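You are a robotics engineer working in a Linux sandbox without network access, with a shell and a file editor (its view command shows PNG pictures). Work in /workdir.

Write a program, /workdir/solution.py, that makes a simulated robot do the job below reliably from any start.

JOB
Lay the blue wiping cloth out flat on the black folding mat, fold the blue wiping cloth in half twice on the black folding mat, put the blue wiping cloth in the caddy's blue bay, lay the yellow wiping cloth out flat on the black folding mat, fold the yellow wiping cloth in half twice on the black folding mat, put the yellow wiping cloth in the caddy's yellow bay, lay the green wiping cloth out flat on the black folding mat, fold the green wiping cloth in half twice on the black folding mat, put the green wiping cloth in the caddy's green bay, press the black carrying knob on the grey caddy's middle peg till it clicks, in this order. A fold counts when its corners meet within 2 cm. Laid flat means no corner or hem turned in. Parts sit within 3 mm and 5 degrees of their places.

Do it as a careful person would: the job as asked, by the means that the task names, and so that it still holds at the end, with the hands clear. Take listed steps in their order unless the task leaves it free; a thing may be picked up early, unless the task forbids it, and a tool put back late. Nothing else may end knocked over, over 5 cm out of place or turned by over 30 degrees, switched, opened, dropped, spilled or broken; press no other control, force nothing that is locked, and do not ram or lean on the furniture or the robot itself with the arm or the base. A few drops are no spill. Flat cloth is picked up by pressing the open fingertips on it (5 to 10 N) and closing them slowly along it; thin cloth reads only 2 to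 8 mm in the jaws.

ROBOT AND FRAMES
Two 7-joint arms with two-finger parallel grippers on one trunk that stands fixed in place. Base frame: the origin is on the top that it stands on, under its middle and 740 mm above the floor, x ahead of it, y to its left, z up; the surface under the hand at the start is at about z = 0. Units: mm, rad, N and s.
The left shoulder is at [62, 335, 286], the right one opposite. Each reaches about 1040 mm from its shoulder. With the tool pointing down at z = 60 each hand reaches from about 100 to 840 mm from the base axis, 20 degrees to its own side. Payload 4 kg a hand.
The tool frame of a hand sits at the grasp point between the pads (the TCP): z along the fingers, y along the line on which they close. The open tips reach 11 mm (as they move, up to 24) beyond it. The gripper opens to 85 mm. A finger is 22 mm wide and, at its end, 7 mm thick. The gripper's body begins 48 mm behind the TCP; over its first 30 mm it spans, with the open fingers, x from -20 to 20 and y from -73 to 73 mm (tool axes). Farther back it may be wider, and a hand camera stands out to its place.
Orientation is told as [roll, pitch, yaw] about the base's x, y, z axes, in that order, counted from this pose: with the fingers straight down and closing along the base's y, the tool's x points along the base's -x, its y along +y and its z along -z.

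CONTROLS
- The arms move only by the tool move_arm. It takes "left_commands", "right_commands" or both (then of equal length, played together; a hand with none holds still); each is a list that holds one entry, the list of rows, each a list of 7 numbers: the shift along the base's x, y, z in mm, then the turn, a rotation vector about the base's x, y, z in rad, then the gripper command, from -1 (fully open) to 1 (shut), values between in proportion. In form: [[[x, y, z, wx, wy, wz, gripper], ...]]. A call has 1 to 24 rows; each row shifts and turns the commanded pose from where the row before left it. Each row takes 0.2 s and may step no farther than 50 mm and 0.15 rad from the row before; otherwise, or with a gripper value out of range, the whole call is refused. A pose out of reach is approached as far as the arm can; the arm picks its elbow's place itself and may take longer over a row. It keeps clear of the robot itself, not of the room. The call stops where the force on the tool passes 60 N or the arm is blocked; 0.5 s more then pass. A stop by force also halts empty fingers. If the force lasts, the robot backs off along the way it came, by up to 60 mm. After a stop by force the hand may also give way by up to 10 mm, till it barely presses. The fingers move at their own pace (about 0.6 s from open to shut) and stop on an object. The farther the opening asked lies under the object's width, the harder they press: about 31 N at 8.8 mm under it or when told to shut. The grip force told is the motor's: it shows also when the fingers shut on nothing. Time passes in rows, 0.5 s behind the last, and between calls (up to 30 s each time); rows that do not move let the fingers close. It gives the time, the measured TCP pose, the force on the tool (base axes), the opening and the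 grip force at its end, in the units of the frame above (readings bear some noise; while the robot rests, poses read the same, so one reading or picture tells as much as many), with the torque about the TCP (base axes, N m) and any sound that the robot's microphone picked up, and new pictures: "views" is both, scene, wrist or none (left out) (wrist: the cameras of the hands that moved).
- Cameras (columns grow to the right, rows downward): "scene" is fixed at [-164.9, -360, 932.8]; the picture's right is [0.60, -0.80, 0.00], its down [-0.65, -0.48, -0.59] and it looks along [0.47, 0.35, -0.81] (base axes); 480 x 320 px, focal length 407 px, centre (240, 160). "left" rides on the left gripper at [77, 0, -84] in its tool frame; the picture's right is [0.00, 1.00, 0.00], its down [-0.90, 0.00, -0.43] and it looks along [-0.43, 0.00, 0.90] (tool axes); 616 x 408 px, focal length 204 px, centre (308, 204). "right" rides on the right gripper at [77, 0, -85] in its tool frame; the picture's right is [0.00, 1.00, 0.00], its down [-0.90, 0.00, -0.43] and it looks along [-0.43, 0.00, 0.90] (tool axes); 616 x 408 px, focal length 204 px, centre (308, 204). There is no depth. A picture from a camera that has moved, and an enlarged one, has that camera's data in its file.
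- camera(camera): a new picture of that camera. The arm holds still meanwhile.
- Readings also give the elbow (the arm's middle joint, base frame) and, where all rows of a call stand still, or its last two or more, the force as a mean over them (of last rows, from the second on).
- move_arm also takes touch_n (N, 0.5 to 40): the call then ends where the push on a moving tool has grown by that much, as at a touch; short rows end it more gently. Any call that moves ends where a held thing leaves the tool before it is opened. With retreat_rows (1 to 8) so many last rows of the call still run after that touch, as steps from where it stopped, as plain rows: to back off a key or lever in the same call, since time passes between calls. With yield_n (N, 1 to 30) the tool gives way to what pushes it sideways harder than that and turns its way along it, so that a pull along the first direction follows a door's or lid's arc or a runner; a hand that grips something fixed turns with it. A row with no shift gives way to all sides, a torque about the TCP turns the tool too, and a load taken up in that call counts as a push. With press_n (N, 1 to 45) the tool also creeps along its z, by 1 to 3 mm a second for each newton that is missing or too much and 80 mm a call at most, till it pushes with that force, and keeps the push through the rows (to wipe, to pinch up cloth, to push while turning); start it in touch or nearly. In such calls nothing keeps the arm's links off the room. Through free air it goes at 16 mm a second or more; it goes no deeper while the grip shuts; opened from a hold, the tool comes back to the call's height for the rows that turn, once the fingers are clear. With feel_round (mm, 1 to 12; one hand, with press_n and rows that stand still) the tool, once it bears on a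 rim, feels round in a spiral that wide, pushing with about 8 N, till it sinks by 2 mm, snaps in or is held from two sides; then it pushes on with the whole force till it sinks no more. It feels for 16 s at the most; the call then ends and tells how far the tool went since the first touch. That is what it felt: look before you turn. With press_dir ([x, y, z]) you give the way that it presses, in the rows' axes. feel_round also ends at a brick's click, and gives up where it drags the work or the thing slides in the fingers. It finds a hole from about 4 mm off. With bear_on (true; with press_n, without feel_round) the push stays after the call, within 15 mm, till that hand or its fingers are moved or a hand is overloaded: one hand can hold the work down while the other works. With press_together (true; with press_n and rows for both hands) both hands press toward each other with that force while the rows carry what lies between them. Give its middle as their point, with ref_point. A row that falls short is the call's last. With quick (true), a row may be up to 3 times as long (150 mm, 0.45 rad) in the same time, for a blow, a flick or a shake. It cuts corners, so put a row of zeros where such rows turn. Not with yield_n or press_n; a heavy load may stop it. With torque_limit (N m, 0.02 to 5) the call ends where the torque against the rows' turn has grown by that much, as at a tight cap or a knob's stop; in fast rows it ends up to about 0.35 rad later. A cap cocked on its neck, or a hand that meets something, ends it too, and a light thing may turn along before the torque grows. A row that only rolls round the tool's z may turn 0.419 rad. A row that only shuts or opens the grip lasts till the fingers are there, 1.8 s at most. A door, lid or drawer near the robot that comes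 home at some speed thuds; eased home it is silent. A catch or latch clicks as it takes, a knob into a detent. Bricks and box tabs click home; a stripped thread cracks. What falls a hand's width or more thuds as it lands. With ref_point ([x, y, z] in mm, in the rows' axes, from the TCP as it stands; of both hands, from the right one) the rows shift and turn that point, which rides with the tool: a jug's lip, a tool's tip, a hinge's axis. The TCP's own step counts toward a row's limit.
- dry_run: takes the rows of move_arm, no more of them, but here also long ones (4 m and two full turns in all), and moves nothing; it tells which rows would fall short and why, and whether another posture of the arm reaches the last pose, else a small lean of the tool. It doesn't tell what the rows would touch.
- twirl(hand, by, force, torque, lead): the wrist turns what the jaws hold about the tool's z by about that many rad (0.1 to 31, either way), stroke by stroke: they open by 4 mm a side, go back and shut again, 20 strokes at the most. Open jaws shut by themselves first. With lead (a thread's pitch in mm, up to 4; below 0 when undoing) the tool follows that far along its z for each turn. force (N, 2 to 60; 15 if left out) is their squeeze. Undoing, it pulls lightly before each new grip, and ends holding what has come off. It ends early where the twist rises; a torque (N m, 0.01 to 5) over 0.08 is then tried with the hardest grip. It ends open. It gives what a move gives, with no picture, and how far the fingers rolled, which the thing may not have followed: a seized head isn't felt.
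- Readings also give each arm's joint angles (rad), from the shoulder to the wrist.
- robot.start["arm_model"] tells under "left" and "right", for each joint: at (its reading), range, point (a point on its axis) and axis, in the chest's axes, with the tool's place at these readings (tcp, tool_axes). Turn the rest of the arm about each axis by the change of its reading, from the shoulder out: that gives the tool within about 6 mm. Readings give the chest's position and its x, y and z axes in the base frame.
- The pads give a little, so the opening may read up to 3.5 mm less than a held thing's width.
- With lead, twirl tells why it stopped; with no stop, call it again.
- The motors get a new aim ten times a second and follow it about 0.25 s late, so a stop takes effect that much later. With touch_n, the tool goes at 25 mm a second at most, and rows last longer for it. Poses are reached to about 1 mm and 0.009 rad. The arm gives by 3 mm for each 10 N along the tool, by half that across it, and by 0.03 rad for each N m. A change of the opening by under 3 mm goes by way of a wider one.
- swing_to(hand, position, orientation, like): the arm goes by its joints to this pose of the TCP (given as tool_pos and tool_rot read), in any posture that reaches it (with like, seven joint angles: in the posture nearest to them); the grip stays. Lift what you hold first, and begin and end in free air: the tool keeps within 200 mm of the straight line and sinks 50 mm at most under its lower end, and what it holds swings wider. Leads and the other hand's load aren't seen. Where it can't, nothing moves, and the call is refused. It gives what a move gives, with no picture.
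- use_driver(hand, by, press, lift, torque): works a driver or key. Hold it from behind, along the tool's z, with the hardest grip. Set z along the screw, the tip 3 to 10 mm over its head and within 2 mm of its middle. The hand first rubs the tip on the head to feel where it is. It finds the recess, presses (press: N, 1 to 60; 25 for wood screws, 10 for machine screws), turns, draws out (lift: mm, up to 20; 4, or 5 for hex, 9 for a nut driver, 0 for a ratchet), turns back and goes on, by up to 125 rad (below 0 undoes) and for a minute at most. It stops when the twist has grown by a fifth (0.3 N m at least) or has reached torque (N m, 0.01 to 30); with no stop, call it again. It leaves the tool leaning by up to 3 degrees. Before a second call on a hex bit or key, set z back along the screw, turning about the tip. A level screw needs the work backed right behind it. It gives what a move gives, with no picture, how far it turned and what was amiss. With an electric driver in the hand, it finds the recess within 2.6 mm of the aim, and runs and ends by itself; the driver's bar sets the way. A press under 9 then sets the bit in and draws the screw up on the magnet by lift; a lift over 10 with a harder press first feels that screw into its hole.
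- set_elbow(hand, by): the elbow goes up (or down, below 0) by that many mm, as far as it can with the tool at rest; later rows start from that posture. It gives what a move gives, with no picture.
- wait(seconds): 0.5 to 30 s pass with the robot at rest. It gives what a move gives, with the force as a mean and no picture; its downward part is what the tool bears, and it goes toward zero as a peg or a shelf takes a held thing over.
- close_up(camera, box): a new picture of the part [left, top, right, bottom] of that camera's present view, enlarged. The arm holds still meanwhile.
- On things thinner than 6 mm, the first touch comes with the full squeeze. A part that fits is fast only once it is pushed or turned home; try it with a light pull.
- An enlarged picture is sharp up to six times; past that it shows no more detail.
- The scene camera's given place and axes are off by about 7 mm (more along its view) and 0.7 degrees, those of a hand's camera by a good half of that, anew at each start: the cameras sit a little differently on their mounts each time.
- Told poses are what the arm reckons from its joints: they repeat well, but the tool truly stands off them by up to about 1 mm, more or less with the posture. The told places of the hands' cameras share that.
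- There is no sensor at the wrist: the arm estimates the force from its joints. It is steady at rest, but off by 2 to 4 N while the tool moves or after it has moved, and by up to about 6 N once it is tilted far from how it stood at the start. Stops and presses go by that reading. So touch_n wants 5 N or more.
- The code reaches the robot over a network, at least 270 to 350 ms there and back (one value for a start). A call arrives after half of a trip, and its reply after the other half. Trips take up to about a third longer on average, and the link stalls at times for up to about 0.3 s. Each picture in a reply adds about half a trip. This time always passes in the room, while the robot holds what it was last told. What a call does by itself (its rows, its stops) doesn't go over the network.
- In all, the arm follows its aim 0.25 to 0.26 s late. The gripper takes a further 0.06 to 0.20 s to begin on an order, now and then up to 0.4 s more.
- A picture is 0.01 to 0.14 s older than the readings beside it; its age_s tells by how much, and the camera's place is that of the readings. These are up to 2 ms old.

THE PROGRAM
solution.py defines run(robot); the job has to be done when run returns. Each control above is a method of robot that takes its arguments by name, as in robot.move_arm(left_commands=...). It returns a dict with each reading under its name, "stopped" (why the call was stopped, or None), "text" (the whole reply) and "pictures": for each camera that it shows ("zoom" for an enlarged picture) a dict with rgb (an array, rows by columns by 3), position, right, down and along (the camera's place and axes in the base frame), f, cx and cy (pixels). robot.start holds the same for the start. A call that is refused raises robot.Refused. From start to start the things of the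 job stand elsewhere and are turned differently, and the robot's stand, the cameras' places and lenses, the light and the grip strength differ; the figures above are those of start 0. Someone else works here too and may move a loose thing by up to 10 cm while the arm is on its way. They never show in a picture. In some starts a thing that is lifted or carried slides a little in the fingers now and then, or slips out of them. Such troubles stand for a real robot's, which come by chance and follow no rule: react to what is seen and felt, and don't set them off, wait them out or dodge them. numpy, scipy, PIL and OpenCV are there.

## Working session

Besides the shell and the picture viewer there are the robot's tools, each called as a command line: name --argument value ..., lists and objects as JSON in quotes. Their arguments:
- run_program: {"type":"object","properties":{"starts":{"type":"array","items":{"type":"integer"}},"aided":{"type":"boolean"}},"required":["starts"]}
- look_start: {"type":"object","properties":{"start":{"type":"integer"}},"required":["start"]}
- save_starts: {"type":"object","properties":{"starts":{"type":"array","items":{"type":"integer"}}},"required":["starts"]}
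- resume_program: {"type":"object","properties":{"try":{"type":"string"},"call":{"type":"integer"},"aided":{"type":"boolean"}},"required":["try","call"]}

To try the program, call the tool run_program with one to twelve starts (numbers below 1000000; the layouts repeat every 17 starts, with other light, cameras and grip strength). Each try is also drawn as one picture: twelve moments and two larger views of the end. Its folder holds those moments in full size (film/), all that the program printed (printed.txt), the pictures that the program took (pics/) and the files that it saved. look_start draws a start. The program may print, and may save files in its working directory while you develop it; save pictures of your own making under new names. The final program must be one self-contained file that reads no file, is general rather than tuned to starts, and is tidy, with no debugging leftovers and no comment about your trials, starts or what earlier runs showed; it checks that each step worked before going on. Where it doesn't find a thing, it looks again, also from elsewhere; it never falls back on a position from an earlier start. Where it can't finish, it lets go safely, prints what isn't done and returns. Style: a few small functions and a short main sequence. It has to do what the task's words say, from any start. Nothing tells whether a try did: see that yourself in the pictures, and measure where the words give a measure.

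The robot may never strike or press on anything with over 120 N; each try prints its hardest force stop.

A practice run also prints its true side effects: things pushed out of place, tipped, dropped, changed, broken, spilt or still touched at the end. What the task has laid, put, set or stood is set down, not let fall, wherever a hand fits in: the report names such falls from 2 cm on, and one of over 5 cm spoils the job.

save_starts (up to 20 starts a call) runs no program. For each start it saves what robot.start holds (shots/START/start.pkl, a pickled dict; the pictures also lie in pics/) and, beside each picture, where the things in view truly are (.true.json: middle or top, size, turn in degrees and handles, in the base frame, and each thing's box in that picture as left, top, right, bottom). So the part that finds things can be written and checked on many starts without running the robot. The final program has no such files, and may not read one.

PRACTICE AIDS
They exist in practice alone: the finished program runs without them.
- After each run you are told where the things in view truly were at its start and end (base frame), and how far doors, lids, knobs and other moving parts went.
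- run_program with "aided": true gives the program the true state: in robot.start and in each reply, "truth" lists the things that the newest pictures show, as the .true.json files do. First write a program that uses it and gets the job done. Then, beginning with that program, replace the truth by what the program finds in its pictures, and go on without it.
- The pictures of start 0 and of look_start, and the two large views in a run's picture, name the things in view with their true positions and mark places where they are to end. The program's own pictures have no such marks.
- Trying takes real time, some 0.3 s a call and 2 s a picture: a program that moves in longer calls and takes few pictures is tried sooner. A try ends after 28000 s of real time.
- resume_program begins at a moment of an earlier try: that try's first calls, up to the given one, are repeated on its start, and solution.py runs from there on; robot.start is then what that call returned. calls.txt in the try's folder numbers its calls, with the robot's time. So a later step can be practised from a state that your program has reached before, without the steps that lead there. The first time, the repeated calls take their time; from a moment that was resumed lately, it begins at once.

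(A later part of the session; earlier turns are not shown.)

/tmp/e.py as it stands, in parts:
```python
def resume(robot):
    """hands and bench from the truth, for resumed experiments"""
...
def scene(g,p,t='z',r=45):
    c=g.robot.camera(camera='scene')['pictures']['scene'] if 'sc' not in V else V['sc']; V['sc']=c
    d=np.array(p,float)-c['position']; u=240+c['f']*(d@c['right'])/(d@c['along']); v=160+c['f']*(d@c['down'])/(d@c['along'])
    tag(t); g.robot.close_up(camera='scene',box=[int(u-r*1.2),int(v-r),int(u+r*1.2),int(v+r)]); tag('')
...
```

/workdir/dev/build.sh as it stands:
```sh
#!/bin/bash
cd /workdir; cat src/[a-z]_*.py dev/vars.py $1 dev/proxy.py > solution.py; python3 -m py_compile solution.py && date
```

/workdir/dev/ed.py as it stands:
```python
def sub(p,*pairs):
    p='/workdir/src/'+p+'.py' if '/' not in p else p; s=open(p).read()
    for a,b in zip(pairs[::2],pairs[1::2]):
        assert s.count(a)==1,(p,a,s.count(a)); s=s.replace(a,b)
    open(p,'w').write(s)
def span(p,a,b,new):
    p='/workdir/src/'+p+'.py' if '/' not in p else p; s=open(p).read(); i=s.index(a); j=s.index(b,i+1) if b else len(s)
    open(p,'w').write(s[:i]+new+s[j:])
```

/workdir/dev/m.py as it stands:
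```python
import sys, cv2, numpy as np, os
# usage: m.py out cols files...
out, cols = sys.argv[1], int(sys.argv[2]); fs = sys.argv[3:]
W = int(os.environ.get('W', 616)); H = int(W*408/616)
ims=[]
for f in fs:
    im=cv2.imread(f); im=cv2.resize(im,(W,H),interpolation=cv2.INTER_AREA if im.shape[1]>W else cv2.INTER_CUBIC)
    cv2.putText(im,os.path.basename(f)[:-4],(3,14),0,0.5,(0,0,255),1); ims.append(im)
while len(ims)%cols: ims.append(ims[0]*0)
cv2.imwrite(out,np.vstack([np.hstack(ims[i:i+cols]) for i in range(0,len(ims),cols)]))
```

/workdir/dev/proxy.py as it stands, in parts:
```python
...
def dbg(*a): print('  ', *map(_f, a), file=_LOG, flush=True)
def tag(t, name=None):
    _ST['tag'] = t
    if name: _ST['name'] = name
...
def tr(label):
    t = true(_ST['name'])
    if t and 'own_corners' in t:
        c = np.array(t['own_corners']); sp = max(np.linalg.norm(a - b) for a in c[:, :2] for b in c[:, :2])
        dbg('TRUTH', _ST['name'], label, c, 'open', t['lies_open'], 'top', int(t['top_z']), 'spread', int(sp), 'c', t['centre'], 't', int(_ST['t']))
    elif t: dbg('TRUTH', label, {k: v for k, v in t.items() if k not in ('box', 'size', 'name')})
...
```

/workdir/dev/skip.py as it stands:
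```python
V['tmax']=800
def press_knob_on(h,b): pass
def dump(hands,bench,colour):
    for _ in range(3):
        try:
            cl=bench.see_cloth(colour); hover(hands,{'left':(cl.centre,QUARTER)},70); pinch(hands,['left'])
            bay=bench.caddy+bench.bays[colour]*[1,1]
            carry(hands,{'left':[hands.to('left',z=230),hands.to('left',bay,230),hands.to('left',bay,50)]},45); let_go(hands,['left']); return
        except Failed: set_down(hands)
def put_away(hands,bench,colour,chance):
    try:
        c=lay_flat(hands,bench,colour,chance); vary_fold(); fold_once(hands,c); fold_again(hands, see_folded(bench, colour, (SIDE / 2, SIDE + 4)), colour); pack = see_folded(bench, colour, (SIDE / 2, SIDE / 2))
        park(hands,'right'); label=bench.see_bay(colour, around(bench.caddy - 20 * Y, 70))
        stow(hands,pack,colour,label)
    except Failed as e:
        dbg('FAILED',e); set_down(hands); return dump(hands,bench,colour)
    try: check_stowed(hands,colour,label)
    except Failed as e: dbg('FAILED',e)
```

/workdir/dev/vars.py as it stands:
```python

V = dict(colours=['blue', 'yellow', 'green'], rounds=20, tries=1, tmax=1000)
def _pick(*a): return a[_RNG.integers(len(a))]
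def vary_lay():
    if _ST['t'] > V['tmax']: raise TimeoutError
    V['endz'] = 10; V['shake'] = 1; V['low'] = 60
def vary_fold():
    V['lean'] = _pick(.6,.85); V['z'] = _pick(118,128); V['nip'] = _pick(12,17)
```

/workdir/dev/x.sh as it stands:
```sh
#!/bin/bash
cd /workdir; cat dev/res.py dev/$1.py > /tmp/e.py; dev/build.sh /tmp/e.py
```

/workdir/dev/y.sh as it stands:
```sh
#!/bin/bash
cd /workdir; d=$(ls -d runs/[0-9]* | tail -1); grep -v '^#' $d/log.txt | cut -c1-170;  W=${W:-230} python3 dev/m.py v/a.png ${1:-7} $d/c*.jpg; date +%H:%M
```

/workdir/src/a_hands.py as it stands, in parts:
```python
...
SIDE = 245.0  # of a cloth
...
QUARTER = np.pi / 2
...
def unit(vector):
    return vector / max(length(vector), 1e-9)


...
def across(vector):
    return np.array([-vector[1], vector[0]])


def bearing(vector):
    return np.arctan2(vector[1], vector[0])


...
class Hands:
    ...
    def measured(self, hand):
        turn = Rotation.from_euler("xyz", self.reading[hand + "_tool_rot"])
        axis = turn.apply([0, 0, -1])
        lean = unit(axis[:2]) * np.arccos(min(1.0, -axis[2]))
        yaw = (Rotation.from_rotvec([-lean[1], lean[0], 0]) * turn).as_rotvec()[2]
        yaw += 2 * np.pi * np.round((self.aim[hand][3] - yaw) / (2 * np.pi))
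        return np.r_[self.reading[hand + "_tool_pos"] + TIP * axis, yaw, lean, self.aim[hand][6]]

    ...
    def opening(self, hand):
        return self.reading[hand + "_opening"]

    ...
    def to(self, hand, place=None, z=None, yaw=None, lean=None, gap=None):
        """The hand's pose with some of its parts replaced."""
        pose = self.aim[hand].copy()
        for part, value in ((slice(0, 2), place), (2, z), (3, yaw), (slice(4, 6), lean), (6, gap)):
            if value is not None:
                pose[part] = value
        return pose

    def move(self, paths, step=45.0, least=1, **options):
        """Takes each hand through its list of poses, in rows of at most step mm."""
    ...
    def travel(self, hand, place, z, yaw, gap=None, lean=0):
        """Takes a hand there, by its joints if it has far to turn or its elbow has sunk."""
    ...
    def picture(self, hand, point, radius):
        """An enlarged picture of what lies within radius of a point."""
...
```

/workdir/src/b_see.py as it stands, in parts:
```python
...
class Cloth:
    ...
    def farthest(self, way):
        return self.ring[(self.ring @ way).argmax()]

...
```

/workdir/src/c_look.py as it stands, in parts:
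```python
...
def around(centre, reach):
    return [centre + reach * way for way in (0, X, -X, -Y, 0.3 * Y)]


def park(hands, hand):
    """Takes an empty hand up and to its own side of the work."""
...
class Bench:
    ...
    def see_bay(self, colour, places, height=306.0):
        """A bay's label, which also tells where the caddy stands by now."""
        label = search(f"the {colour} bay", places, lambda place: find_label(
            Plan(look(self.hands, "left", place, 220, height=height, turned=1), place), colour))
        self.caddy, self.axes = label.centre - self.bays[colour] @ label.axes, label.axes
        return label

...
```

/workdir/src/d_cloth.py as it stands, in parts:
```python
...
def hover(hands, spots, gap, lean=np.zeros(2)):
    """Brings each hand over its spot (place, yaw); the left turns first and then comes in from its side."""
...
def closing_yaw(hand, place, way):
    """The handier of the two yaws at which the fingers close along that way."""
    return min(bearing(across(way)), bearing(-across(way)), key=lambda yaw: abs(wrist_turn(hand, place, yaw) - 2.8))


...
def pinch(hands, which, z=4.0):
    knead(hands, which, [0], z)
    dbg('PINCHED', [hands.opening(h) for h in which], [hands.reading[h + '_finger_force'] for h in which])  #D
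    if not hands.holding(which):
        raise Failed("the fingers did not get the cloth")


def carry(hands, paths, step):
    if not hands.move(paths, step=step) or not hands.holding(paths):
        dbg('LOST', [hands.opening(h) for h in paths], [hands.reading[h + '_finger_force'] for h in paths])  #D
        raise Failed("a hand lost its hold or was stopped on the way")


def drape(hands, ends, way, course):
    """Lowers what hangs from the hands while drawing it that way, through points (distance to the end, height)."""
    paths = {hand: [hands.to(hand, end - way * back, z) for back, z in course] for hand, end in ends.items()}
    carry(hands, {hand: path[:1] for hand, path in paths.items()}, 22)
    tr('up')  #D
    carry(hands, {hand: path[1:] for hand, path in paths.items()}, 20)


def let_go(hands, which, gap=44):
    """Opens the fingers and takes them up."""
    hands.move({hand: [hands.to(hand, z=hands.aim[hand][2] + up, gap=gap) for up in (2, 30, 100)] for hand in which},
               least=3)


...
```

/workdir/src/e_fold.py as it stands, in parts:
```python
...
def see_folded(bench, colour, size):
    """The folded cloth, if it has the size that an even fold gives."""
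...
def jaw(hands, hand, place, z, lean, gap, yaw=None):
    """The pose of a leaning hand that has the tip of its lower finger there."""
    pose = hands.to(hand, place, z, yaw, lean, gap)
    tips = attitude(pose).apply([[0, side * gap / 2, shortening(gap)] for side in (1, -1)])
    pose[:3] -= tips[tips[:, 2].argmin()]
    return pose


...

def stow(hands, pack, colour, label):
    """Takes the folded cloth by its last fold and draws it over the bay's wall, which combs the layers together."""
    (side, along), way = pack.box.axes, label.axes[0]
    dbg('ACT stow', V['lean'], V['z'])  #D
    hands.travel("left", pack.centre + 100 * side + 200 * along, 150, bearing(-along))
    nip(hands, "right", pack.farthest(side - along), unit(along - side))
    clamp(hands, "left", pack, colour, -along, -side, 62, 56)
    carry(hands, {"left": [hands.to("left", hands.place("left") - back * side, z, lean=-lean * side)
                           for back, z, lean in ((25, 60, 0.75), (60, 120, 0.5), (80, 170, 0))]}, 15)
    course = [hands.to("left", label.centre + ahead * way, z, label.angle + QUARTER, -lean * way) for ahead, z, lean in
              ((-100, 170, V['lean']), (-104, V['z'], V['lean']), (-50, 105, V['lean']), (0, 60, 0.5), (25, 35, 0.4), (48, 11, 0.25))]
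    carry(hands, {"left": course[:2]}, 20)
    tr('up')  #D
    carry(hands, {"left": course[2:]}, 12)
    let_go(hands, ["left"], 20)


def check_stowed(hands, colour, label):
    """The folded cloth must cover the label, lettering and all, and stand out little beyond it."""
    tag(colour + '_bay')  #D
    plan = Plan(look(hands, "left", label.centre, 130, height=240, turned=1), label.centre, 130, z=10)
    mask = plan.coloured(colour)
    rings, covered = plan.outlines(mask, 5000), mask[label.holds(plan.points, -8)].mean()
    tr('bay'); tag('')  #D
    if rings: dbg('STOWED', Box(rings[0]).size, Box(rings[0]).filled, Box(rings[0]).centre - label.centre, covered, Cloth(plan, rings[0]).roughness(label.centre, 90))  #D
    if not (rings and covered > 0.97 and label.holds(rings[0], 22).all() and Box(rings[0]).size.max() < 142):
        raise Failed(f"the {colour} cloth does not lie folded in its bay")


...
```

View /workdir/v/a.png

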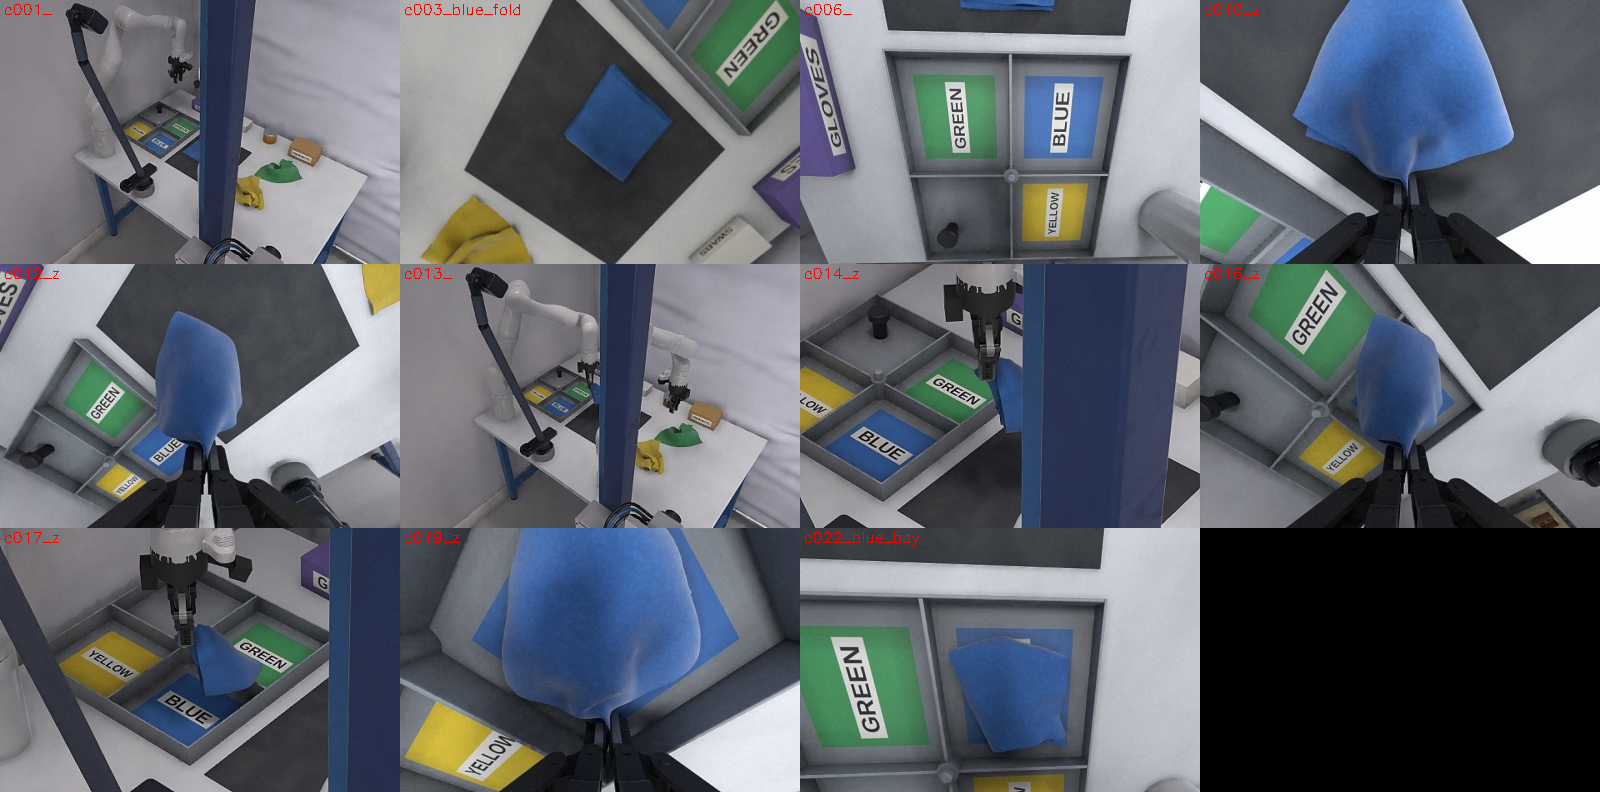

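```bash
cd /workdir
python3 - <<'E'
exec(open('dev/ed.py').read())
span('e_fold','def stow(','def check_stowed(','''def stow(hands, bench, pack, label):
    """Pinches the folded cloth across its four loose corners, lays it in the bay and pats it flat."""
    side, along = pack.box.axes
    outward, way = unit(along - side), unit(bench.caddy - label.centre)
    dbg('ACT stow', V['in'], V['back'])  #D
    place = pack.box.centre + (pack.box.size * (-0.5, 0.5)) @ pack.box.axes - V['in'] * outward
    hover(hands, {"left": (place, bearing(outward))}, 2 * V['in'] + 30)
    pinch(hands, ["left"], 3)
    tr('pinch')  #D
    carry(hands, {"left": [hands.to("left", place - back * outward, z) for back, z in ((10, 60), (20, 200))]}, 15)
    end = label.centre + (86 - V['in']) * way
    hands.travel("left", end - V['back'] * way, 200, bearing(way))
    drape(hands, {"left": end}, way, [(V['back'], 130), (V['back'] / 2, 90), (12, 50), (0, 8)])
    let_go(hands, ["left"], 36)
    tr('laid')  #D
    tag('z'); hands.picture('left', np.r_[label.centre, 4], 110) if V.get('pics') else 0; tag('')  #D
    hands.move({"left": [hands.to("left", label.centre + ahead * way, z, gap=0)
                         for ahead in (0, 40, 70) for z in (60, 25, 11, 11, 60)]}, step=20, least=2)


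''')
sub('e_fold','stow(hands, pack, colour, label)\n','stow(hands, bench, pack, label)\n')
sub('dev/skip.py','stow(hands,pack,colour,label)','stow(hands,bench,pack,label)')
sub('dev/vars.py',"V['lean'] = _pick(.6,.85); V['z'] = _pick(118,128);","V['in'] = _pick(20,24,27); V['back'] = _pick(45,80);")
E
grep -n "def check_stowed" -B3 -A3 src/e_fold.py
cat > dev/e77.py <<'E'
V['cal']=dict(right=[4.3,2.2,-1.1],left=[3.4,3.7,.4]); V['pics']=1
def run(robot):
    g,b=resume(robot); V['in']=21; V['back']=70
    pack=see_folded(b,'blue',(SIDE/2,SIDE/2))
    park(g,'right'); label=b.see_bay('yellow', around(b.caddy - 20 * Y, 70))
    stow(g,b,pack,label); check_stowed(g,'blue',label)
E
dev/x.sh e77
```

```text
113-                         for ahead in (0, 40, 70) for z in (60, 25, 11, 11, 60)]}, step=20, least=2)
114-
115-
116:def check_stowed(hands, colour, label):
117-    """The folded cloth must cover the label, lettering and all, and stand out little beyond it."""
118-    tag(colour + '_bay')  #D
119-    plan = Plan(look(hands, "left", label.centre, 130, height=240, turned=1), label.centre, 130, z=10)
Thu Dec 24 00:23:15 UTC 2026
```

resume_program --try "067_start23" --call 92 --aided true

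```text
start 23: the program ran to its end; ended at 333 s after 19 calls; force stops 0; side effects: none; picture: runs/077_start23/film.png
truly, at the start (base frame, mm): blue wiping cloth middle [374.0, -57.0, 20.0], its own corners [[415.0, 31.0, 3.0], [406.0, -72.0, 3.0], [375.0, -175.0, 3.0], [318.0, -11.0, 22.0]], 32% lying open; black folding mat top [360.0, -95.0, 2.0], turned -90.0 degrees; caddy's blue bay top [278.0, 165.0, 4.0], turned -90.0 degrees; yellow wiping cloth middle [275.0, -389.0, 15.0], its own corners [[225.0, -398.0, 25.0], [237.0, -458.0, 1.0], [407.0, -368.0, 4.0], [226.0, -275.0, 5.0]], 43% lying open; caddy's yellow bay top [278.0, 330.0, 4.0], turned -90.0 degrees; green wiping cloth middle [492.0, -421.0, 14.0], its own corners [[391.0, -338.0, 1.0], [535.0, -395.0, 1.0], [592.0, -435.0, 1.0], [520.0, -530.0, 7.0]], 40% lying open; caddy's green bay top [443.0, 165.0, 4.0], turned -90.0 degrees; black carrying knob middle [474.0, 357.0, 29.0], turned -14.0 degrees; grey caddy middle [360.0, 248.0, 27.0], turned -90.0 degrees; glove box middle [670.0, 140.0, 30.0], turned -93.0 degrees; swab box middle [670.0, -70.0, 23.0], turned -91.0 degrees; hand paste tin middle [670.0, -260.0, 30.0], turned -90.0 degrees; hairnet box middle [670.0, -460.0, 35.0], turned -87.0 degrees
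truly, at the end (base frame, mm): blue wiping cloth middle [272.0, 334.0, 16.0], its own corners [[330.0, 284.0, 5.0], [342.0, 305.0, 7.0], [339.0, 287.0, 13.0], [339.0, 296.0, 5.0]], 21% lying open; caddy's blue bay top [278.0, 165.0, 4.0], turned -90.0 degrees; yellow wiping cloth middle [275.0, -389.0, 15.0], its own corners [[225.0, -398.0, 25.0], [237.0, -458.0, 1.0], [407.0, -368.0, 4.0], [226.0, -275.0, 5.0]], 43% lying open; caddy's yellow bay top [278.0, 330.0, 4.0], turned -90.0 degrees; green wiping cloth middle [492.0, -421.0, 14.0], its own corners [[391.0, -338.0, 1.0], [535.0, -395.0, 1.0], [592.0, -435.0, 1.0], [520.0, -530.0, 7.0]], 40% lying open; caddy's green bay top [443.0, 165.0, 4.0], turned -90.0 degrees; black carrying knob middle [474.0, 357.0, 29.0], turned -14.0 degrees; grey caddy middle [360.0, 248.0, 27.0], turned -90.0 degrees; hairnet box middle [670.0, -460.0, 35.0], turned -87.0 degrees; hand paste tin middle [670.0, -260.0, 30.0], turned -90.0 degrees
 in run
    try: _run(_Proxy(robot))
         ~~~~^^^^^^^^^^^^^^^
  File "solution.py", line 1136, in run
    stow(g,b,pack,label); check_stowed(g,'blue',label)
                          ~~~~~~~~~~~~^^^^^^^^^^^^^^^^
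  File "solution.py", line 966, in check_stowed
    raise Failed(f"the {colour} cloth does not lie folded in its bay")
<run_path>.Failed: the blue cloth does not lie folded in its bay
```

```bash
cd /workdir; W=330 dev/y.sh 5;  grep '^#' $(ls -d runs/[0-9]* | tail -1)/log.txt | cut -c1-120 | tail -14
```

```text
   FOLDED [129,126] 0.96 0.01 [361,-32] 26.16
   TRUTH blue folded [[304,29,3],[303,20,8],[300,27,7],[302,31,4]] open 0.27 top 16 spread 11 c [360,-30,5] t 278
   ACT stow 21 70
   PINCHED [2.7] [37]
   TRUTH blue pinch [[303,23,3],[311,15,18],[308,20,20],[304,21,6]] open 0.23 top 28 spread 11 c [356,-30,8] t 291
   TRUTH blue up [[281,326,131],[270,335,149],[276,329,149],[278,330,133]] open 0.13 top 158 spread 14 c [244,357,89] t 305
   TRUTH blue laid [[329,281,5],[334,302,10],[336,287,20],[334,293,5]] open 0.19 top 48 spread 21 c [270,332,23] t 311
   TRUTH blue bay [[330,284,5],[342,305,7],[339,287,13],[339,296,5]] open 0.21 top 34 spread 24 c [272,334,16] t 332
   STOWED [128,128] 0.76 [-10,3] 0.90 0.03
   EXC Traceback (most recent call last):
  File "solution.py", line 1187, in run
    try: _run(_Proxy(robot))
         ~~~~^^^^^^^^^^^^^^^
  File "solution.py", line 1136, in run
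    stow(g,b,pack,label); check_stowed(g,'blue',label)
                          ~~~~~~~~~~~~^^^^^^^^^^^^^^^^
  File "solution.py", line 966, in check_stowed
    raise Failed(f"the {colour} cloth does not lie folded in its bay")
<run_path>.Failed: the blue cloth does not lie folded in its bay

00:25
#6 [7] t=283.3 close  
#7 [9] t=285.9 move_  l=[311,15,114] y2.4 F[-2,-1,0] o=72.4/0.1 e[141,142]
#8 [11] t=287.8 move_  l=[311,16,20] y2.4 F[0,-1,1] o=72.4/0.1 e[190,94]
#9 [23] t=291.7 move_  l=[311,14,26] y2.4 F[0,0,7] o=2.7/37.2 e[185,97]
#10 [36] t=295.4 move_  l=[324,2,221] y2.4 F[0,0,-1] o=2.7/36.8 e[119,188]
#11 [67] t=304.0 swing  l=[278,331,224] y-0.8 F[0,0,0] o=2.7/37.1 e[73,333]
#12 [73] t=305.6 move_  l=[273,332,154] y-0.8 F[0,-1,0] o=2.7/36.9 e[79,332]
#13 [84] t=308.2 move_  l=[323,286,32] y-0.8 F[-3,0,1] o=2.7/37.1 e[267,299]
#14 [89] t=311.0 move_  l=[322,285,132] y-0.8 F[0,-1,0] o=35.9/0.0 e[143,319]
#15 [90] t=311.0 close z 
#16 [104] t=317.2 move_  l=[306,302,67] y-0.8 F[0,0,0] o=0.0/34.0 e[214,315]
#17 [108] t=320.5 move_  l=[326,282,84] y-0.8 F[0,-2,-2] o=0.0/33.2 e[203,313]
#18 [116] t=332.7 swing blue_bay l=[282,364,263] y1.5 F[0,-1,1] o=0.0/34.0 e[78,339]
#19 [117] t=332.7 close blue_bay 
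```

View /workdir/v/a.png

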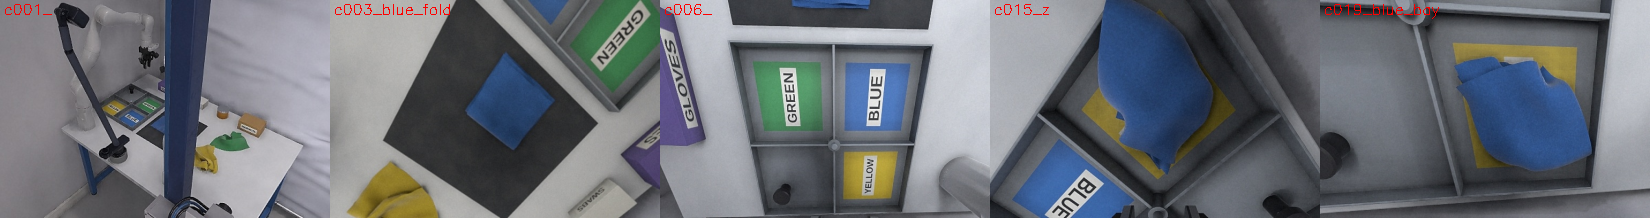

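```bash
cd /workdir
cat > dev/e78.py <<'E'
V['cal']=dict(right=[4.3,2.2,-1.1],left=[3.4,3.7,.4]); V['pics']=1
def shot(hands,h='left',r=110):
    tag('z'); hands.robot.camera(camera=h); tag('')
def stowB(hands, pack, colour, label):
    (side, along) = pack.box.axes
    out = unit(along - side); way = unit(label.axes[1]-label.axes[0]); hand='left'
    tip = pack.box.centre + (pack.box.size * (-.5,.5)) @ pack.box.axes
    place = tip - V['in'] * out
    hover(hands, {hand: (place, bearing(out))}, 2*V['in']+30, -V['l0']*out)
    pinch(hands, [hand], 3+11*V['l0']); tr('pinch'); shot(hands)
    carry(hands, {hand: [hands.to(hand, place - back * out, z, lean=l*out) for back, z, l in ((15, 50, .3), (50, 100, .7), (90, 150, .7), (110, 220, .7))]}, 15)
    tr('hang'); shot(hands); scene(hands, hands.measured(hand)[:3]-[0,0,50])
    end = label.centre + (86 - V['in']) * way
    course = [hands.to(hand, end - back * way, z, bearing(way), l*way) for back, z, l in ((170, 220, .7), (170, 170, .7), (120, 140, .7), (70, 100, .7), (30, 55, .7), (8, 25, .4), (0, 10, 0))]
    carry(hands, {hand: course[:2]}, 20)
    tr('up'); scene(hands, hands.measured(hand)[:3]-[0,0,50])
    carry(hands, {hand: course[2:5]}, 12)
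    shot(hands); scene(hands, hands.measured(hand)[:3]-[0,0,20])
    carry(hands, {hand: course[5:]}, 12)
    tr('down'); shot(hands)
    let_go(hands, [hand], 36)
def run(robot):
    g,b=resume(robot); V['in']=26; V['l0']=.25
    pack=see_folded(b,'blue',(SIDE/2,SIDE/2))
    park(g,'right'); label=b.see_bay('yellow', around(b.caddy - 20 * Y, 70))
    stowB(g,pack,'blue',label); check_stowed(g,'blue',label)
E
dev/x.sh e78
```

```text
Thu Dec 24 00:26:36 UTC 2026
```

resume_program --try "067_start23" --call 92 --aided true

```text
start 23: the program ran to its end; ended at 297 s after 11 calls; force stops 0; side effects: wc blue is still touched; picture: runs/078_start23/film.png
truly, at the start (base frame, mm): blue wiping cloth middle [374.0, -57.0, 20.0], its own corners [[415.0, 31.0, 3.0], [406.0, -72.0, 3.0], [375.0, -175.0, 3.0], [318.0, -11.0, 22.0]], 32% lying open; black folding mat top [360.0, -95.0, 2.0], turned -90.0 degrees; caddy's blue bay top [278.0, 165.0, 4.0], turned -90.0 degrees; yellow wiping cloth middle [275.0, -389.0, 15.0], its own corners [[225.0, -398.0, 25.0], [237.0, -458.0, 1.0], [407.0, -368.0, 4.0], [226.0, -275.0, 5.0]], 43% lying open; caddy's yellow bay top [278.0, 330.0, 4.0], turned -90.0 degrees; green wiping cloth middle [492.0, -421.0, 14.0], its own corners [[391.0, -338.0, 1.0], [535.0, -395.0, 1.0], [592.0, -435.0, 1.0], [520.0, -530.0, 7.0]], 40% lying open; caddy's green bay top [443.0, 165.0, 4.0], turned -90.0 degrees; black carrying knob middle [474.0, 357.0, 29.0], turned -14.0 degrees; grey caddy middle [360.0, 248.0, 27.0], turned -90.0 degrees; glove box middle [670.0, 140.0, 30.0], turned -93.0 degrees; swab box middle [670.0, -70.0, 23.0], turned -91.0 degrees; hand paste tin middle [670.0, -260.0, 30.0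], turned -90.0 degrees; hairnet box middle [670.0, -460.0, 35.0], turned -87.0 degrees
truly, at the end (base frame, mm): blue wiping cloth middle [374.0, -40.0, 37.0], its own corners [[305.0, 29.0, 3.0], [373.0, -45.0, 142.0], [368.0, -39.0, 149.0], [305.0, 34.0, 5.0]], 26% lying open; black folding mat top [360.0, -95.0, 2.0], turned -90.0 degrees; caddy's blue bay top [278.0, 165.0, 4.0], turned -90.0 degrees; yellow wiping cloth middle [275.0, -389.0, 15.0], its own corners [[225.0, -398.0, 25.0], [237.0, -458.0, 1.0], [407.0, -368.0, 4.0], [226.0, -275.0, 5.0]], 43% lying open; caddy's yellow bay top [278.0, 330.0, 4.0], turned -90.0 degrees; green wiping cloth middle [492.0, -421.0, 14.0], its own corners [[391.0, -338.0, 1.0], [535.0, -395.0, 1.0], [592.0, -435.0, 1.0], [520.0, -530.0, 7.0]], 40% lying open; caddy's green bay top [443.0, 165.0, 4.0], turned -90.0 degrees; black carrying knob middle [474.0, 357.0, 29.0], turned -14.0 degrees; swab box middle [670.0, -70.0, 23.0], turned -91.0 degrees; hairnet box middle [670.0, -460.0, 35.0], turned -87.0 degrees; grey caddy middle [360.0, 248.0, 27.0], turned -90.0 degrees; hand paste tin middle [670.0, -260.0, 30.0], turned -90.0 degrees; glove box middle [670.0, 140.0, 30.0], turned -93.0 degrees
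5, 50, .3), (50, 100, .7), (90, 150, .7), (110, 220, .7))]}, 15)
    ~~~~~^^^^^^^^^^^^^^^^^^^^^^^^^^^^^^^^^^^^^^^^^^^^^^^^^^^^^^^^^^^^^^^^^^^^^^^^^^^^^^^^^^^^^^^^^^^^^^^^^^^^^^^^^^^^^^^^^^^^^^^^^^^^^^^^^^^^^^^^^^^^^^^^^^^^^^^
  File "solution.py", line 566, in carry
    raise Failed("a hand lost its hold or was stopped on the way")
<run_path>.Failed: a hand lost its hold or was stopped on the way
```

```bash
cd /workdir; d=$(ls -d runs/[0-9]* | tail -1); grep -v '^#' $d/log.txt | cut -c1-170 | head -12; W=360 python3 dev/m.py v/a.png 4 $d/c*_z.jpg $d/c*bay.jpg
```

```text
   FOLDED [129,126] 0.96 0.01 [361,-32] 26.16
   TRUTH blue folded [[304,29,3],[303,20,8],[300,27,7],[302,31,4]] open 0.27 top 16 spread 11 c [360,-30,5] t 278
   PINCHED [1.9] [38]
   TRUTH blue pinch [[302,25,2],[310,17,18],[303,25,15],[301,30,4]] open 0.24 top 32 spread 15 c [357,-27,8] t 291
   TEXT left hand out of reach, approached as far as the arm can: row 15 (row 15: joint 6 at its end (1 is at the shoulder); short by 11.0 mm and 0.017 rad)
   LOST [1.9] [38]
   EXC Traceback (most recent call last):
  File "solution.py", line 1207, in run
    try: _run(_Proxy(robot))
         ~~~~^^^^^^^^^^^^^^^
  File "solution.py", line 1156, in run
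    stowB(g,pack,'blue',label); check_stowed(g,'blue',label)[ WARN:0@0.035] global loadsave.cpp:275 findDecoder imread_('runs/078_start23/c*bay.jpg'): can't open/read file: check file path/integrity
Traceback (most recent call last):
  File "/workdir/dev/m.py", line 7, in <module>
    im=cv2.imread(f); im=cv2.resize(im,(W,H),interpolation=cv2.INTER_AREA if im.shape[1]>W else cv2.INTER_CUBIC)
                                                                             ^^^^^^^^
AttributeError: 'NoneType' object has no attribute 'shape'
```

View /workdir/v/a.png

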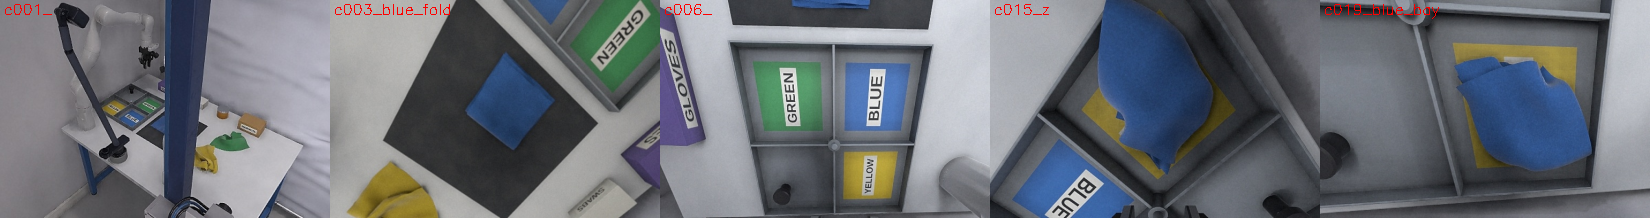

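```bash
cd /workdir
python3 - <<'E'
exec(open('dev/ed.py').read())
sub('e_fold','''    drape(hands, {"left": end}, way, [(V['back'], 130), (V['back'] / 2, 90), (12, 50), (0, 8)])
''','''    drape(hands, {"left": end}, way, [(V['back'], 120), (V['back'] - 12, 70)])
    shot(hands) if V.get('pics') else 0  #D
    drape(hands, {"left": end}, way, [(100, 35), (65, 14)])
    shot(hands) if V.get('pics') else 0  #D
    drape(hands, {"left": end}, way, [(30, 9), (0, 8)])
''',"2 * V['in'] + 30)","2 * V['in'] + 30, 0.05 * outward)")
E
cat >> dev/res.py <<'E'
def shot(hands,h='left'):
    tag('z'); hands.robot.camera(camera=h); tag('')
E
cat > dev/y.sh <<'E'
#!/bin/bash
cd /workdir; d=$(ls -d runs/[0-9]* | tail -1); grep -v '^#' $d/log.txt | sed '/EXC/,$d' | cut -c1-170; tail -2 $d/log.txt | cut -c1-150; rm -f v/a.png; W=${W:-360} python3 dev/m.py v/a.png ${1:-4} $(ls $d/c*.jpg | grep "_z\|bay\|${2:-zzz}"); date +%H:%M
E
sed -i "s/V\['in'\]=21; V\['back'\]=70/V['in']=26; V['back']=135/" dev/e77.py; dev/x.sh e77
```

```text
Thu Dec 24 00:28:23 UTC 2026
```

resume_program --try "067_start23" --call 92 --aided true

```text
start 23: the program ran to its end; ended at 339 s after 25 calls; force stops 0; side effects: none; picture: runs/079_start23/film.png
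truly, at the start (base frame, mm): blue wiping cloth middle [374.0, -57.0, 20.0], its own corners [[415.0, 31.0, 3.0], [406.0, -72.0, 3.0], [375.0, -175.0, 3.0], [318.0, -11.0, 22.0]], 32% lying open; black folding mat top [360.0, -95.0, 2.0], turned -90.0 degrees; caddy's blue bay top [278.0, 165.0, 4.0], turned -90.0 degrees; yellow wiping cloth middle [275.0, -389.0, 15.0], its own corners [[225.0, -398.0, 25.0], [237.0, -458.0, 1.0], [407.0, -368.0, 4.0], [226.0, -275.0, 5.0]], 43% lying open; caddy's yellow bay top [278.0, 330.0, 4.0], turned -90.0 degrees; green wiping cloth middle [492.0, -421.0, 14.0], its own corners [[391.0, -338.0, 1.0], [535.0, -395.0, 1.0], [592.0, -435.0, 1.0], [520.0, -530.0, 7.0]], 40% lying open; caddy's green bay top [443.0, 165.0, 4.0], turned -90.0 degrees; black carrying knob middle [474.0, 357.0, 29.0], turned -14.0 degrees; grey caddy middle [360.0, 248.0, 27.0], turned -90.0 degrees; glove box middle [670.0, 140.0, 30.0], turned -93.0 degrees; swab box middle [670.0, -70.0, 23.0], turned -91.0 degrees; hand paste tin middle [670.0, -260.0, 30.0], turned -90.0 degrees; hairnet box middle [670.0, -460.0, 35.0], turned -87.0 degrees
truly, at the end (base frame, mm): blue wiping cloth middle [272.0, 327.0, 16.0], its own corners [[332.0, 289.0, 5.0], [345.0, 300.0, 27.0], [346.0, 293.0, 15.0], [340.0, 289.0, 5.0]], 23% lying open; caddy's blue bay top [278.0, 165.0, 4.0], turned -90.0 degrees; yellow wiping cloth middle [275.0, -389.0, 15.0], its own corners [[225.0, -398.0, 25.0], [237.0, -458.0, 1.0], [407.0, -368.0, 4.0], [226.0, -275.0, 5.0]], 43% lying open; caddy's yellow bay top [278.0, 330.0, 4.0], turned -90.0 degrees; green wiping cloth middle [492.0, -421.0, 14.0], its own corners [[391.0, -338.0, 1.0], [535.0, -395.0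, 1.0], [592.0, -435.0, 1.0], [520.0, -530.0, 7.0]], 40% lying open; caddy's green bay top [443.0, 165.0, 4.0], turned -90.0 degrees; black carrying knob middle [474.0, 357.0, 29.0], turned -14.0 degrees; grey caddy middle [360.0, 248.0, 27.0], turned -90.0 degrees; hairnet box middle [670.0, -460.0, 35.0], turned -87.0 degrees; hand paste tin middle [670.0, -260.0, 30.0], turned -90.0 degrees
 in run
    try: _run(_Proxy(robot))
         ~~~~^^^^^^^^^^^^^^^
  File "solution.py", line 1142, in run
    stow(g,b,pack,label); check_stowed(g,'blue',label)
                          ~~~~~~~~~~~~^^^^^^^^^^^^^^^^
  File "solution.py", line 970, in check_stowed
    raise Failed(f"the {colour} cloth does not lie folded in its bay")
<run_path>.Failed: the blue cloth does not lie folded in its bay
```

```bash
cd /workdir; dev/y.sh 4
```

```text
   FOLDED [129,126] 0.96 0.01 [361,-32] 26.16
   TRUTH blue folded [[304,29,3],[303,20,8],[300,27,7],[302,31,4]] open 0.27 top 16 spread 11 c [360,-30,5] t 278
   ACT stow 26 135
   PINCHED [2.7] [42]
   TRUTH blue pinch [[299,26,10],[316,11,36],[312,13,35],[305,21,12]] open 0.21 top 46 spread 22 c [358,-31,10] t 292
   TRUTH blue up [[235,372,115],[227,373,153],[229,373,150],[232,374,125]] open 0.13 top 166 spread 8 c [198,411,100] t 306
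   TRUTH blue up [[261,347,30],[255,350,69],[256,351,66],[258,350,40]] open 0.16 top 81 spread 6 c [213,396,36] t 310
   TRUTH blue up [[300,309,4],[301,307,44],[302,308,41],[308,302,17]] open 0.19 top 50 spread 10 c [251,347,24] t 313
   TRUTH blue laid [[330,289,5],[341,296,30],[340,289,23],[337,292,8]] open 0.22 top 47 spread 13 c [272,327,20] t 317
   TRUTH blue bay [[332,289,5],[345,300,27],[346,293,15],[340,289,5]] open 0.23 top 46 spread 17 c [272,327,16] t 338
   STOWED [134,121] 0.85 [-9,-2] 0.94 0.03
<run_path>.Failed: the blue cloth does not lie folded in its bay

00:31
```

View /workdir/v/a.png

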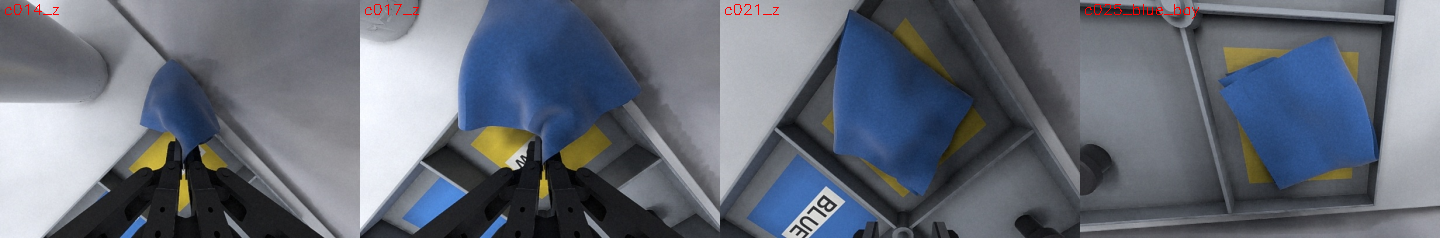

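```bash
cd /workdir
cat > dev/e80.py <<'E'
V['cal']=dict(right=[4.3,2.2,-1.1],left=[3.4,3.7,.4]); V['pics']=1
def stowB(hands, pack, colour, label):
    (sd, al), way = pack.box.axes, label.axes[0]
    hand, other = 'left', 'right'; side, along = -al, -sd
    out = unit(side - along); lean = .75*along
    held = pack.farthest(out) - 15 * out
    hover(hands, {other: (held, closing_yaw(other, held, across(out)))}, 62, 0.05*out)
    pinch(hands, [other], 3); tr('pinch')
    corner = pack.farthest(-side - along)
    carry(hands, {other: [hands.to(other, held - 14 * side + 4 * along, 52, lean=-0.45 * side - 0.35 * along)]}, 15)
    tr('raised')
    hands.travel(hand, corner + 45 * side - 30 * along, 70, bearing(side), 60, lean); shot(hands)
    place = corner + 56 * side + 28 * along
    hands.move({hand: [jaw(hands, hand, place - 45 * along, 10, lean, 60)]}, step=20); shot(hands)
    hands.move({hand: [jaw(hands, hand, place, 10, lean, 60)]}, step=8); shot(hands); tr('in')
    hands.move({hand: [jaw(hands, hand, place, 11, lean, gap) for gap in (45, 30, 15, 0, 0)],
                other: [hands.to(other, held + (3 - 0.3 * z) * side + 4 * along, z) for z in (45, 36, 28, 20, 15)]}, least=2)
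    tr('shut')
    let_go(hands, [other], 30)
    hands.move({other: [hands.to(other, held + 80 * side + 80 * along, 160, lean=0)]})
    shot(hands); dbg('CLAMP', hands.opening(hand)); tr('clamp')
    carry(hands, {"left": [hands.to("left", hands.place("left") + back * along, z, lean=lean * along)
                           for back, z, lean in ((25, 60, 0.75), (60, 120, 0.5), (80, 170, 0))]}, 15)
    course = [hands.to("left", label.centre + ahead * way, z, label.angle + QUARTER, -lean * way) for ahead, z, lean in
              ((-100, 170, V['lean']), (-104, V['z'], V['lean']), (-50, 105, V['lean']), (0, 60, 0.5), (22, 35, 0.4), (38, 11, 0.3))]
    carry(hands, {"left": course[:2]}, 20)
    tr('up')
    carry(hands, {"left": course[2:]}, 12); shot(hands); tr('down')
    let_go(hands, ["left"], 20)
def run(robot):
    g,b=resume(robot); V['lean']=.85; V['z']=120
    pack=see_folded(b,'blue',(SIDE/2,SIDE/2))
    park(g,'right'); label=b.see_bay('yellow', around(b.caddy - 20 * Y, 70))
    stowB(g,pack,'blue',label); check_stowed(g,'blue',label)
E
dev/x.sh e80
```

```text
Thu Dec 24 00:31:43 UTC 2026
```

resume_program --try "067_start23" --call 92 --aided true

```text
start 23: the program ran to its end; ended at 333 s after 24 calls; force stops 0; side effects: wc blue is still touched; picture: runs/080_start23/film.png
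truly, at the start (base frame, mm): blue wiping cloth middle [374.0, -57.0, 20.0], its own corners [[415.0, 31.0, 3.0], [406.0, -72.0, 3.0], [375.0, -175.0, 3.0], [318.0, -11.0, 22.0]], 32% lying open; black folding mat top [360.0, -95.0, 2.0], turned -90.0 degrees; caddy's blue bay top [278.0, 165.0, 4.0], turned -90.0 degrees; yellow wiping cloth middle [275.0, -389.0, 15.0], its own corners [[225.0, -398.0, 25.0], [237.0, -458.0, 1.0], [407.0, -368.0, 4.0], [226.0, -275.0, 5.0]], 43% lying open; caddy's yellow bay top [278.0, 330.0, 4.0], turned -90.0 degrees; green wiping cloth middle [492.0, -421.0, 14.0], its own corners [[391.0, -338.0, 1.0], [535.0, -395.0, 1.0], [592.0, -435.0, 1.0], [520.0, -530.0, 7.0]], 40% lying open; caddy's green bay top [443.0, 165.0, 4.0], turned -90.0 degrees; black carrying knob middle [474.0, 357.0, 29.0], turned -14.0 degrees; grey caddy middle [360.0, 248.0, 27.0], turned -90.0 degrees; glove box middle [670.0, 140.0, 30.0], turned -93.0 degrees; swab box middle [670.0, -70.0, 23.0], turned -91.0 degrees; hand paste tin middle [670.0, -260.0, 30.0], turned -90.0 degrees; hairnet box middle [670.0, -460.0, 35.0], turned -87.0 degrees
truly, at the end (base frame, mm): blue wiping cloth middle [201.0, 217.0, 101.0], its own corners [[222.0, 213.0, 66.0], [170.0, 177.0, 1.0], [212.0, 148.0, 20.0], [229.0, 228.0, 65.0]], 14% lying open; black folding mat top [360.0, -95.0, 2.0], turned -90.0 degrees; caddy's blue bay top [278.0, 165.0, 4.0], turned -90.0 degrees; yellow wiping cloth middle [275.0, -389.0, 15.0], its own corners [[225.0, -398.0, 25.0], [237.0, -458.0, 1.0], [407.0, -368.0, 4.0], [226.0, -275.0, 5.0]], 43% lying open; caddy's yellow bay top [278.0, 330.0, 4.0], turned -90.0 degrees; green wiping cloth middle [492.0, -421.0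, 14.0], its own corners [[391.0, -338.0, 1.0], [535.0, -395.0, 1.0], [592.0, -435.0, 1.0], [520.0, -530.0, 7.0]], 40% lying open; caddy's green bay top [443.0, 165.0, 4.0], turned -90.0 degrees; black carrying knob middle [474.0, 357.0, 29.0], turned -14.0 degrees; grey caddy middle [360.0, 248.0, 27.0], turned -90.0 degrees; hand paste tin middle [670.0, -260.0, 30.0], turned -90.0 degrees; swab box middle [670.0, -70.0, 23.0], turned -91.0 degrees
n run
    stowB(g,pack,'blue',label); check_stowed(g,'blue',label)
    ~~~~~^^^^^^^^^^^^^^^^^^^^^
  File "solution.py", line 1162, in stowB
    carry(hands, {"left": course[:2]}, 20)
    ~~~~~^^^^^^^^^^^^^^^^^^^^^^^^^^^^^^^^^
  File "solution.py", line 566, in carry
    raise Failed("a hand lost its hold or was stopped on the way")
<run_path>.Failed: a hand lost its hold or was stopped on the way
```

```bash
cd /workdir; W=440 dev/y.sh 3
```

```text
   FOLDED [129,126] 0.96 0.01 [361,-32] 26.16
   TRUTH blue folded [[304,29,3],[303,20,8],[300,27,7],[302,31,4]] open 0.27 top 16 spread 11 c [360,-30,5] t 278
   PINCHED [2.7] [36]
   TRUTH blue pinch [[307,27,3],[311,14,12],[308,21,13],[306,28,4]] open 0.23 top 29 spread 14 c [364,-35,8] t 291
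   TRUTH blue raised [[310,24,3],[315,8,6],[312,16,6],[309,25,4]] open 0.21 top 72 spread 18 c [363,-33,27] t 294
   TRUTH blue in [[305,20,3],[298,-14,5],[306,8,8],[303,20,3]] open 0.21 top 71 spread 34 c [357,-38,25] t 311
   TRUTH blue shut [[301,16,3],[294,-21,9],[303,3,11],[299,15,3]] open 0.23 top 43 spread 37 c [359,-44,12] t 315
   CLAMP 1.90
   TRUTH blue clamp [[301,18,3],[293,-18,8],[303,5,8],[300,17,4]] open 0.24 top 41 spread 36 c [357,-46,11] t 320
   TEXT the left upper arm leant on something, up to 51 N
   TEXT stopped in row 4 (left hand): the arm was blocked (upper arm on something outside); the commanded pose is now the measured one
   LOST [1.9] [19]
<run_path>.Failed: a hand lost its hold or was stopped on the way

00:34
```

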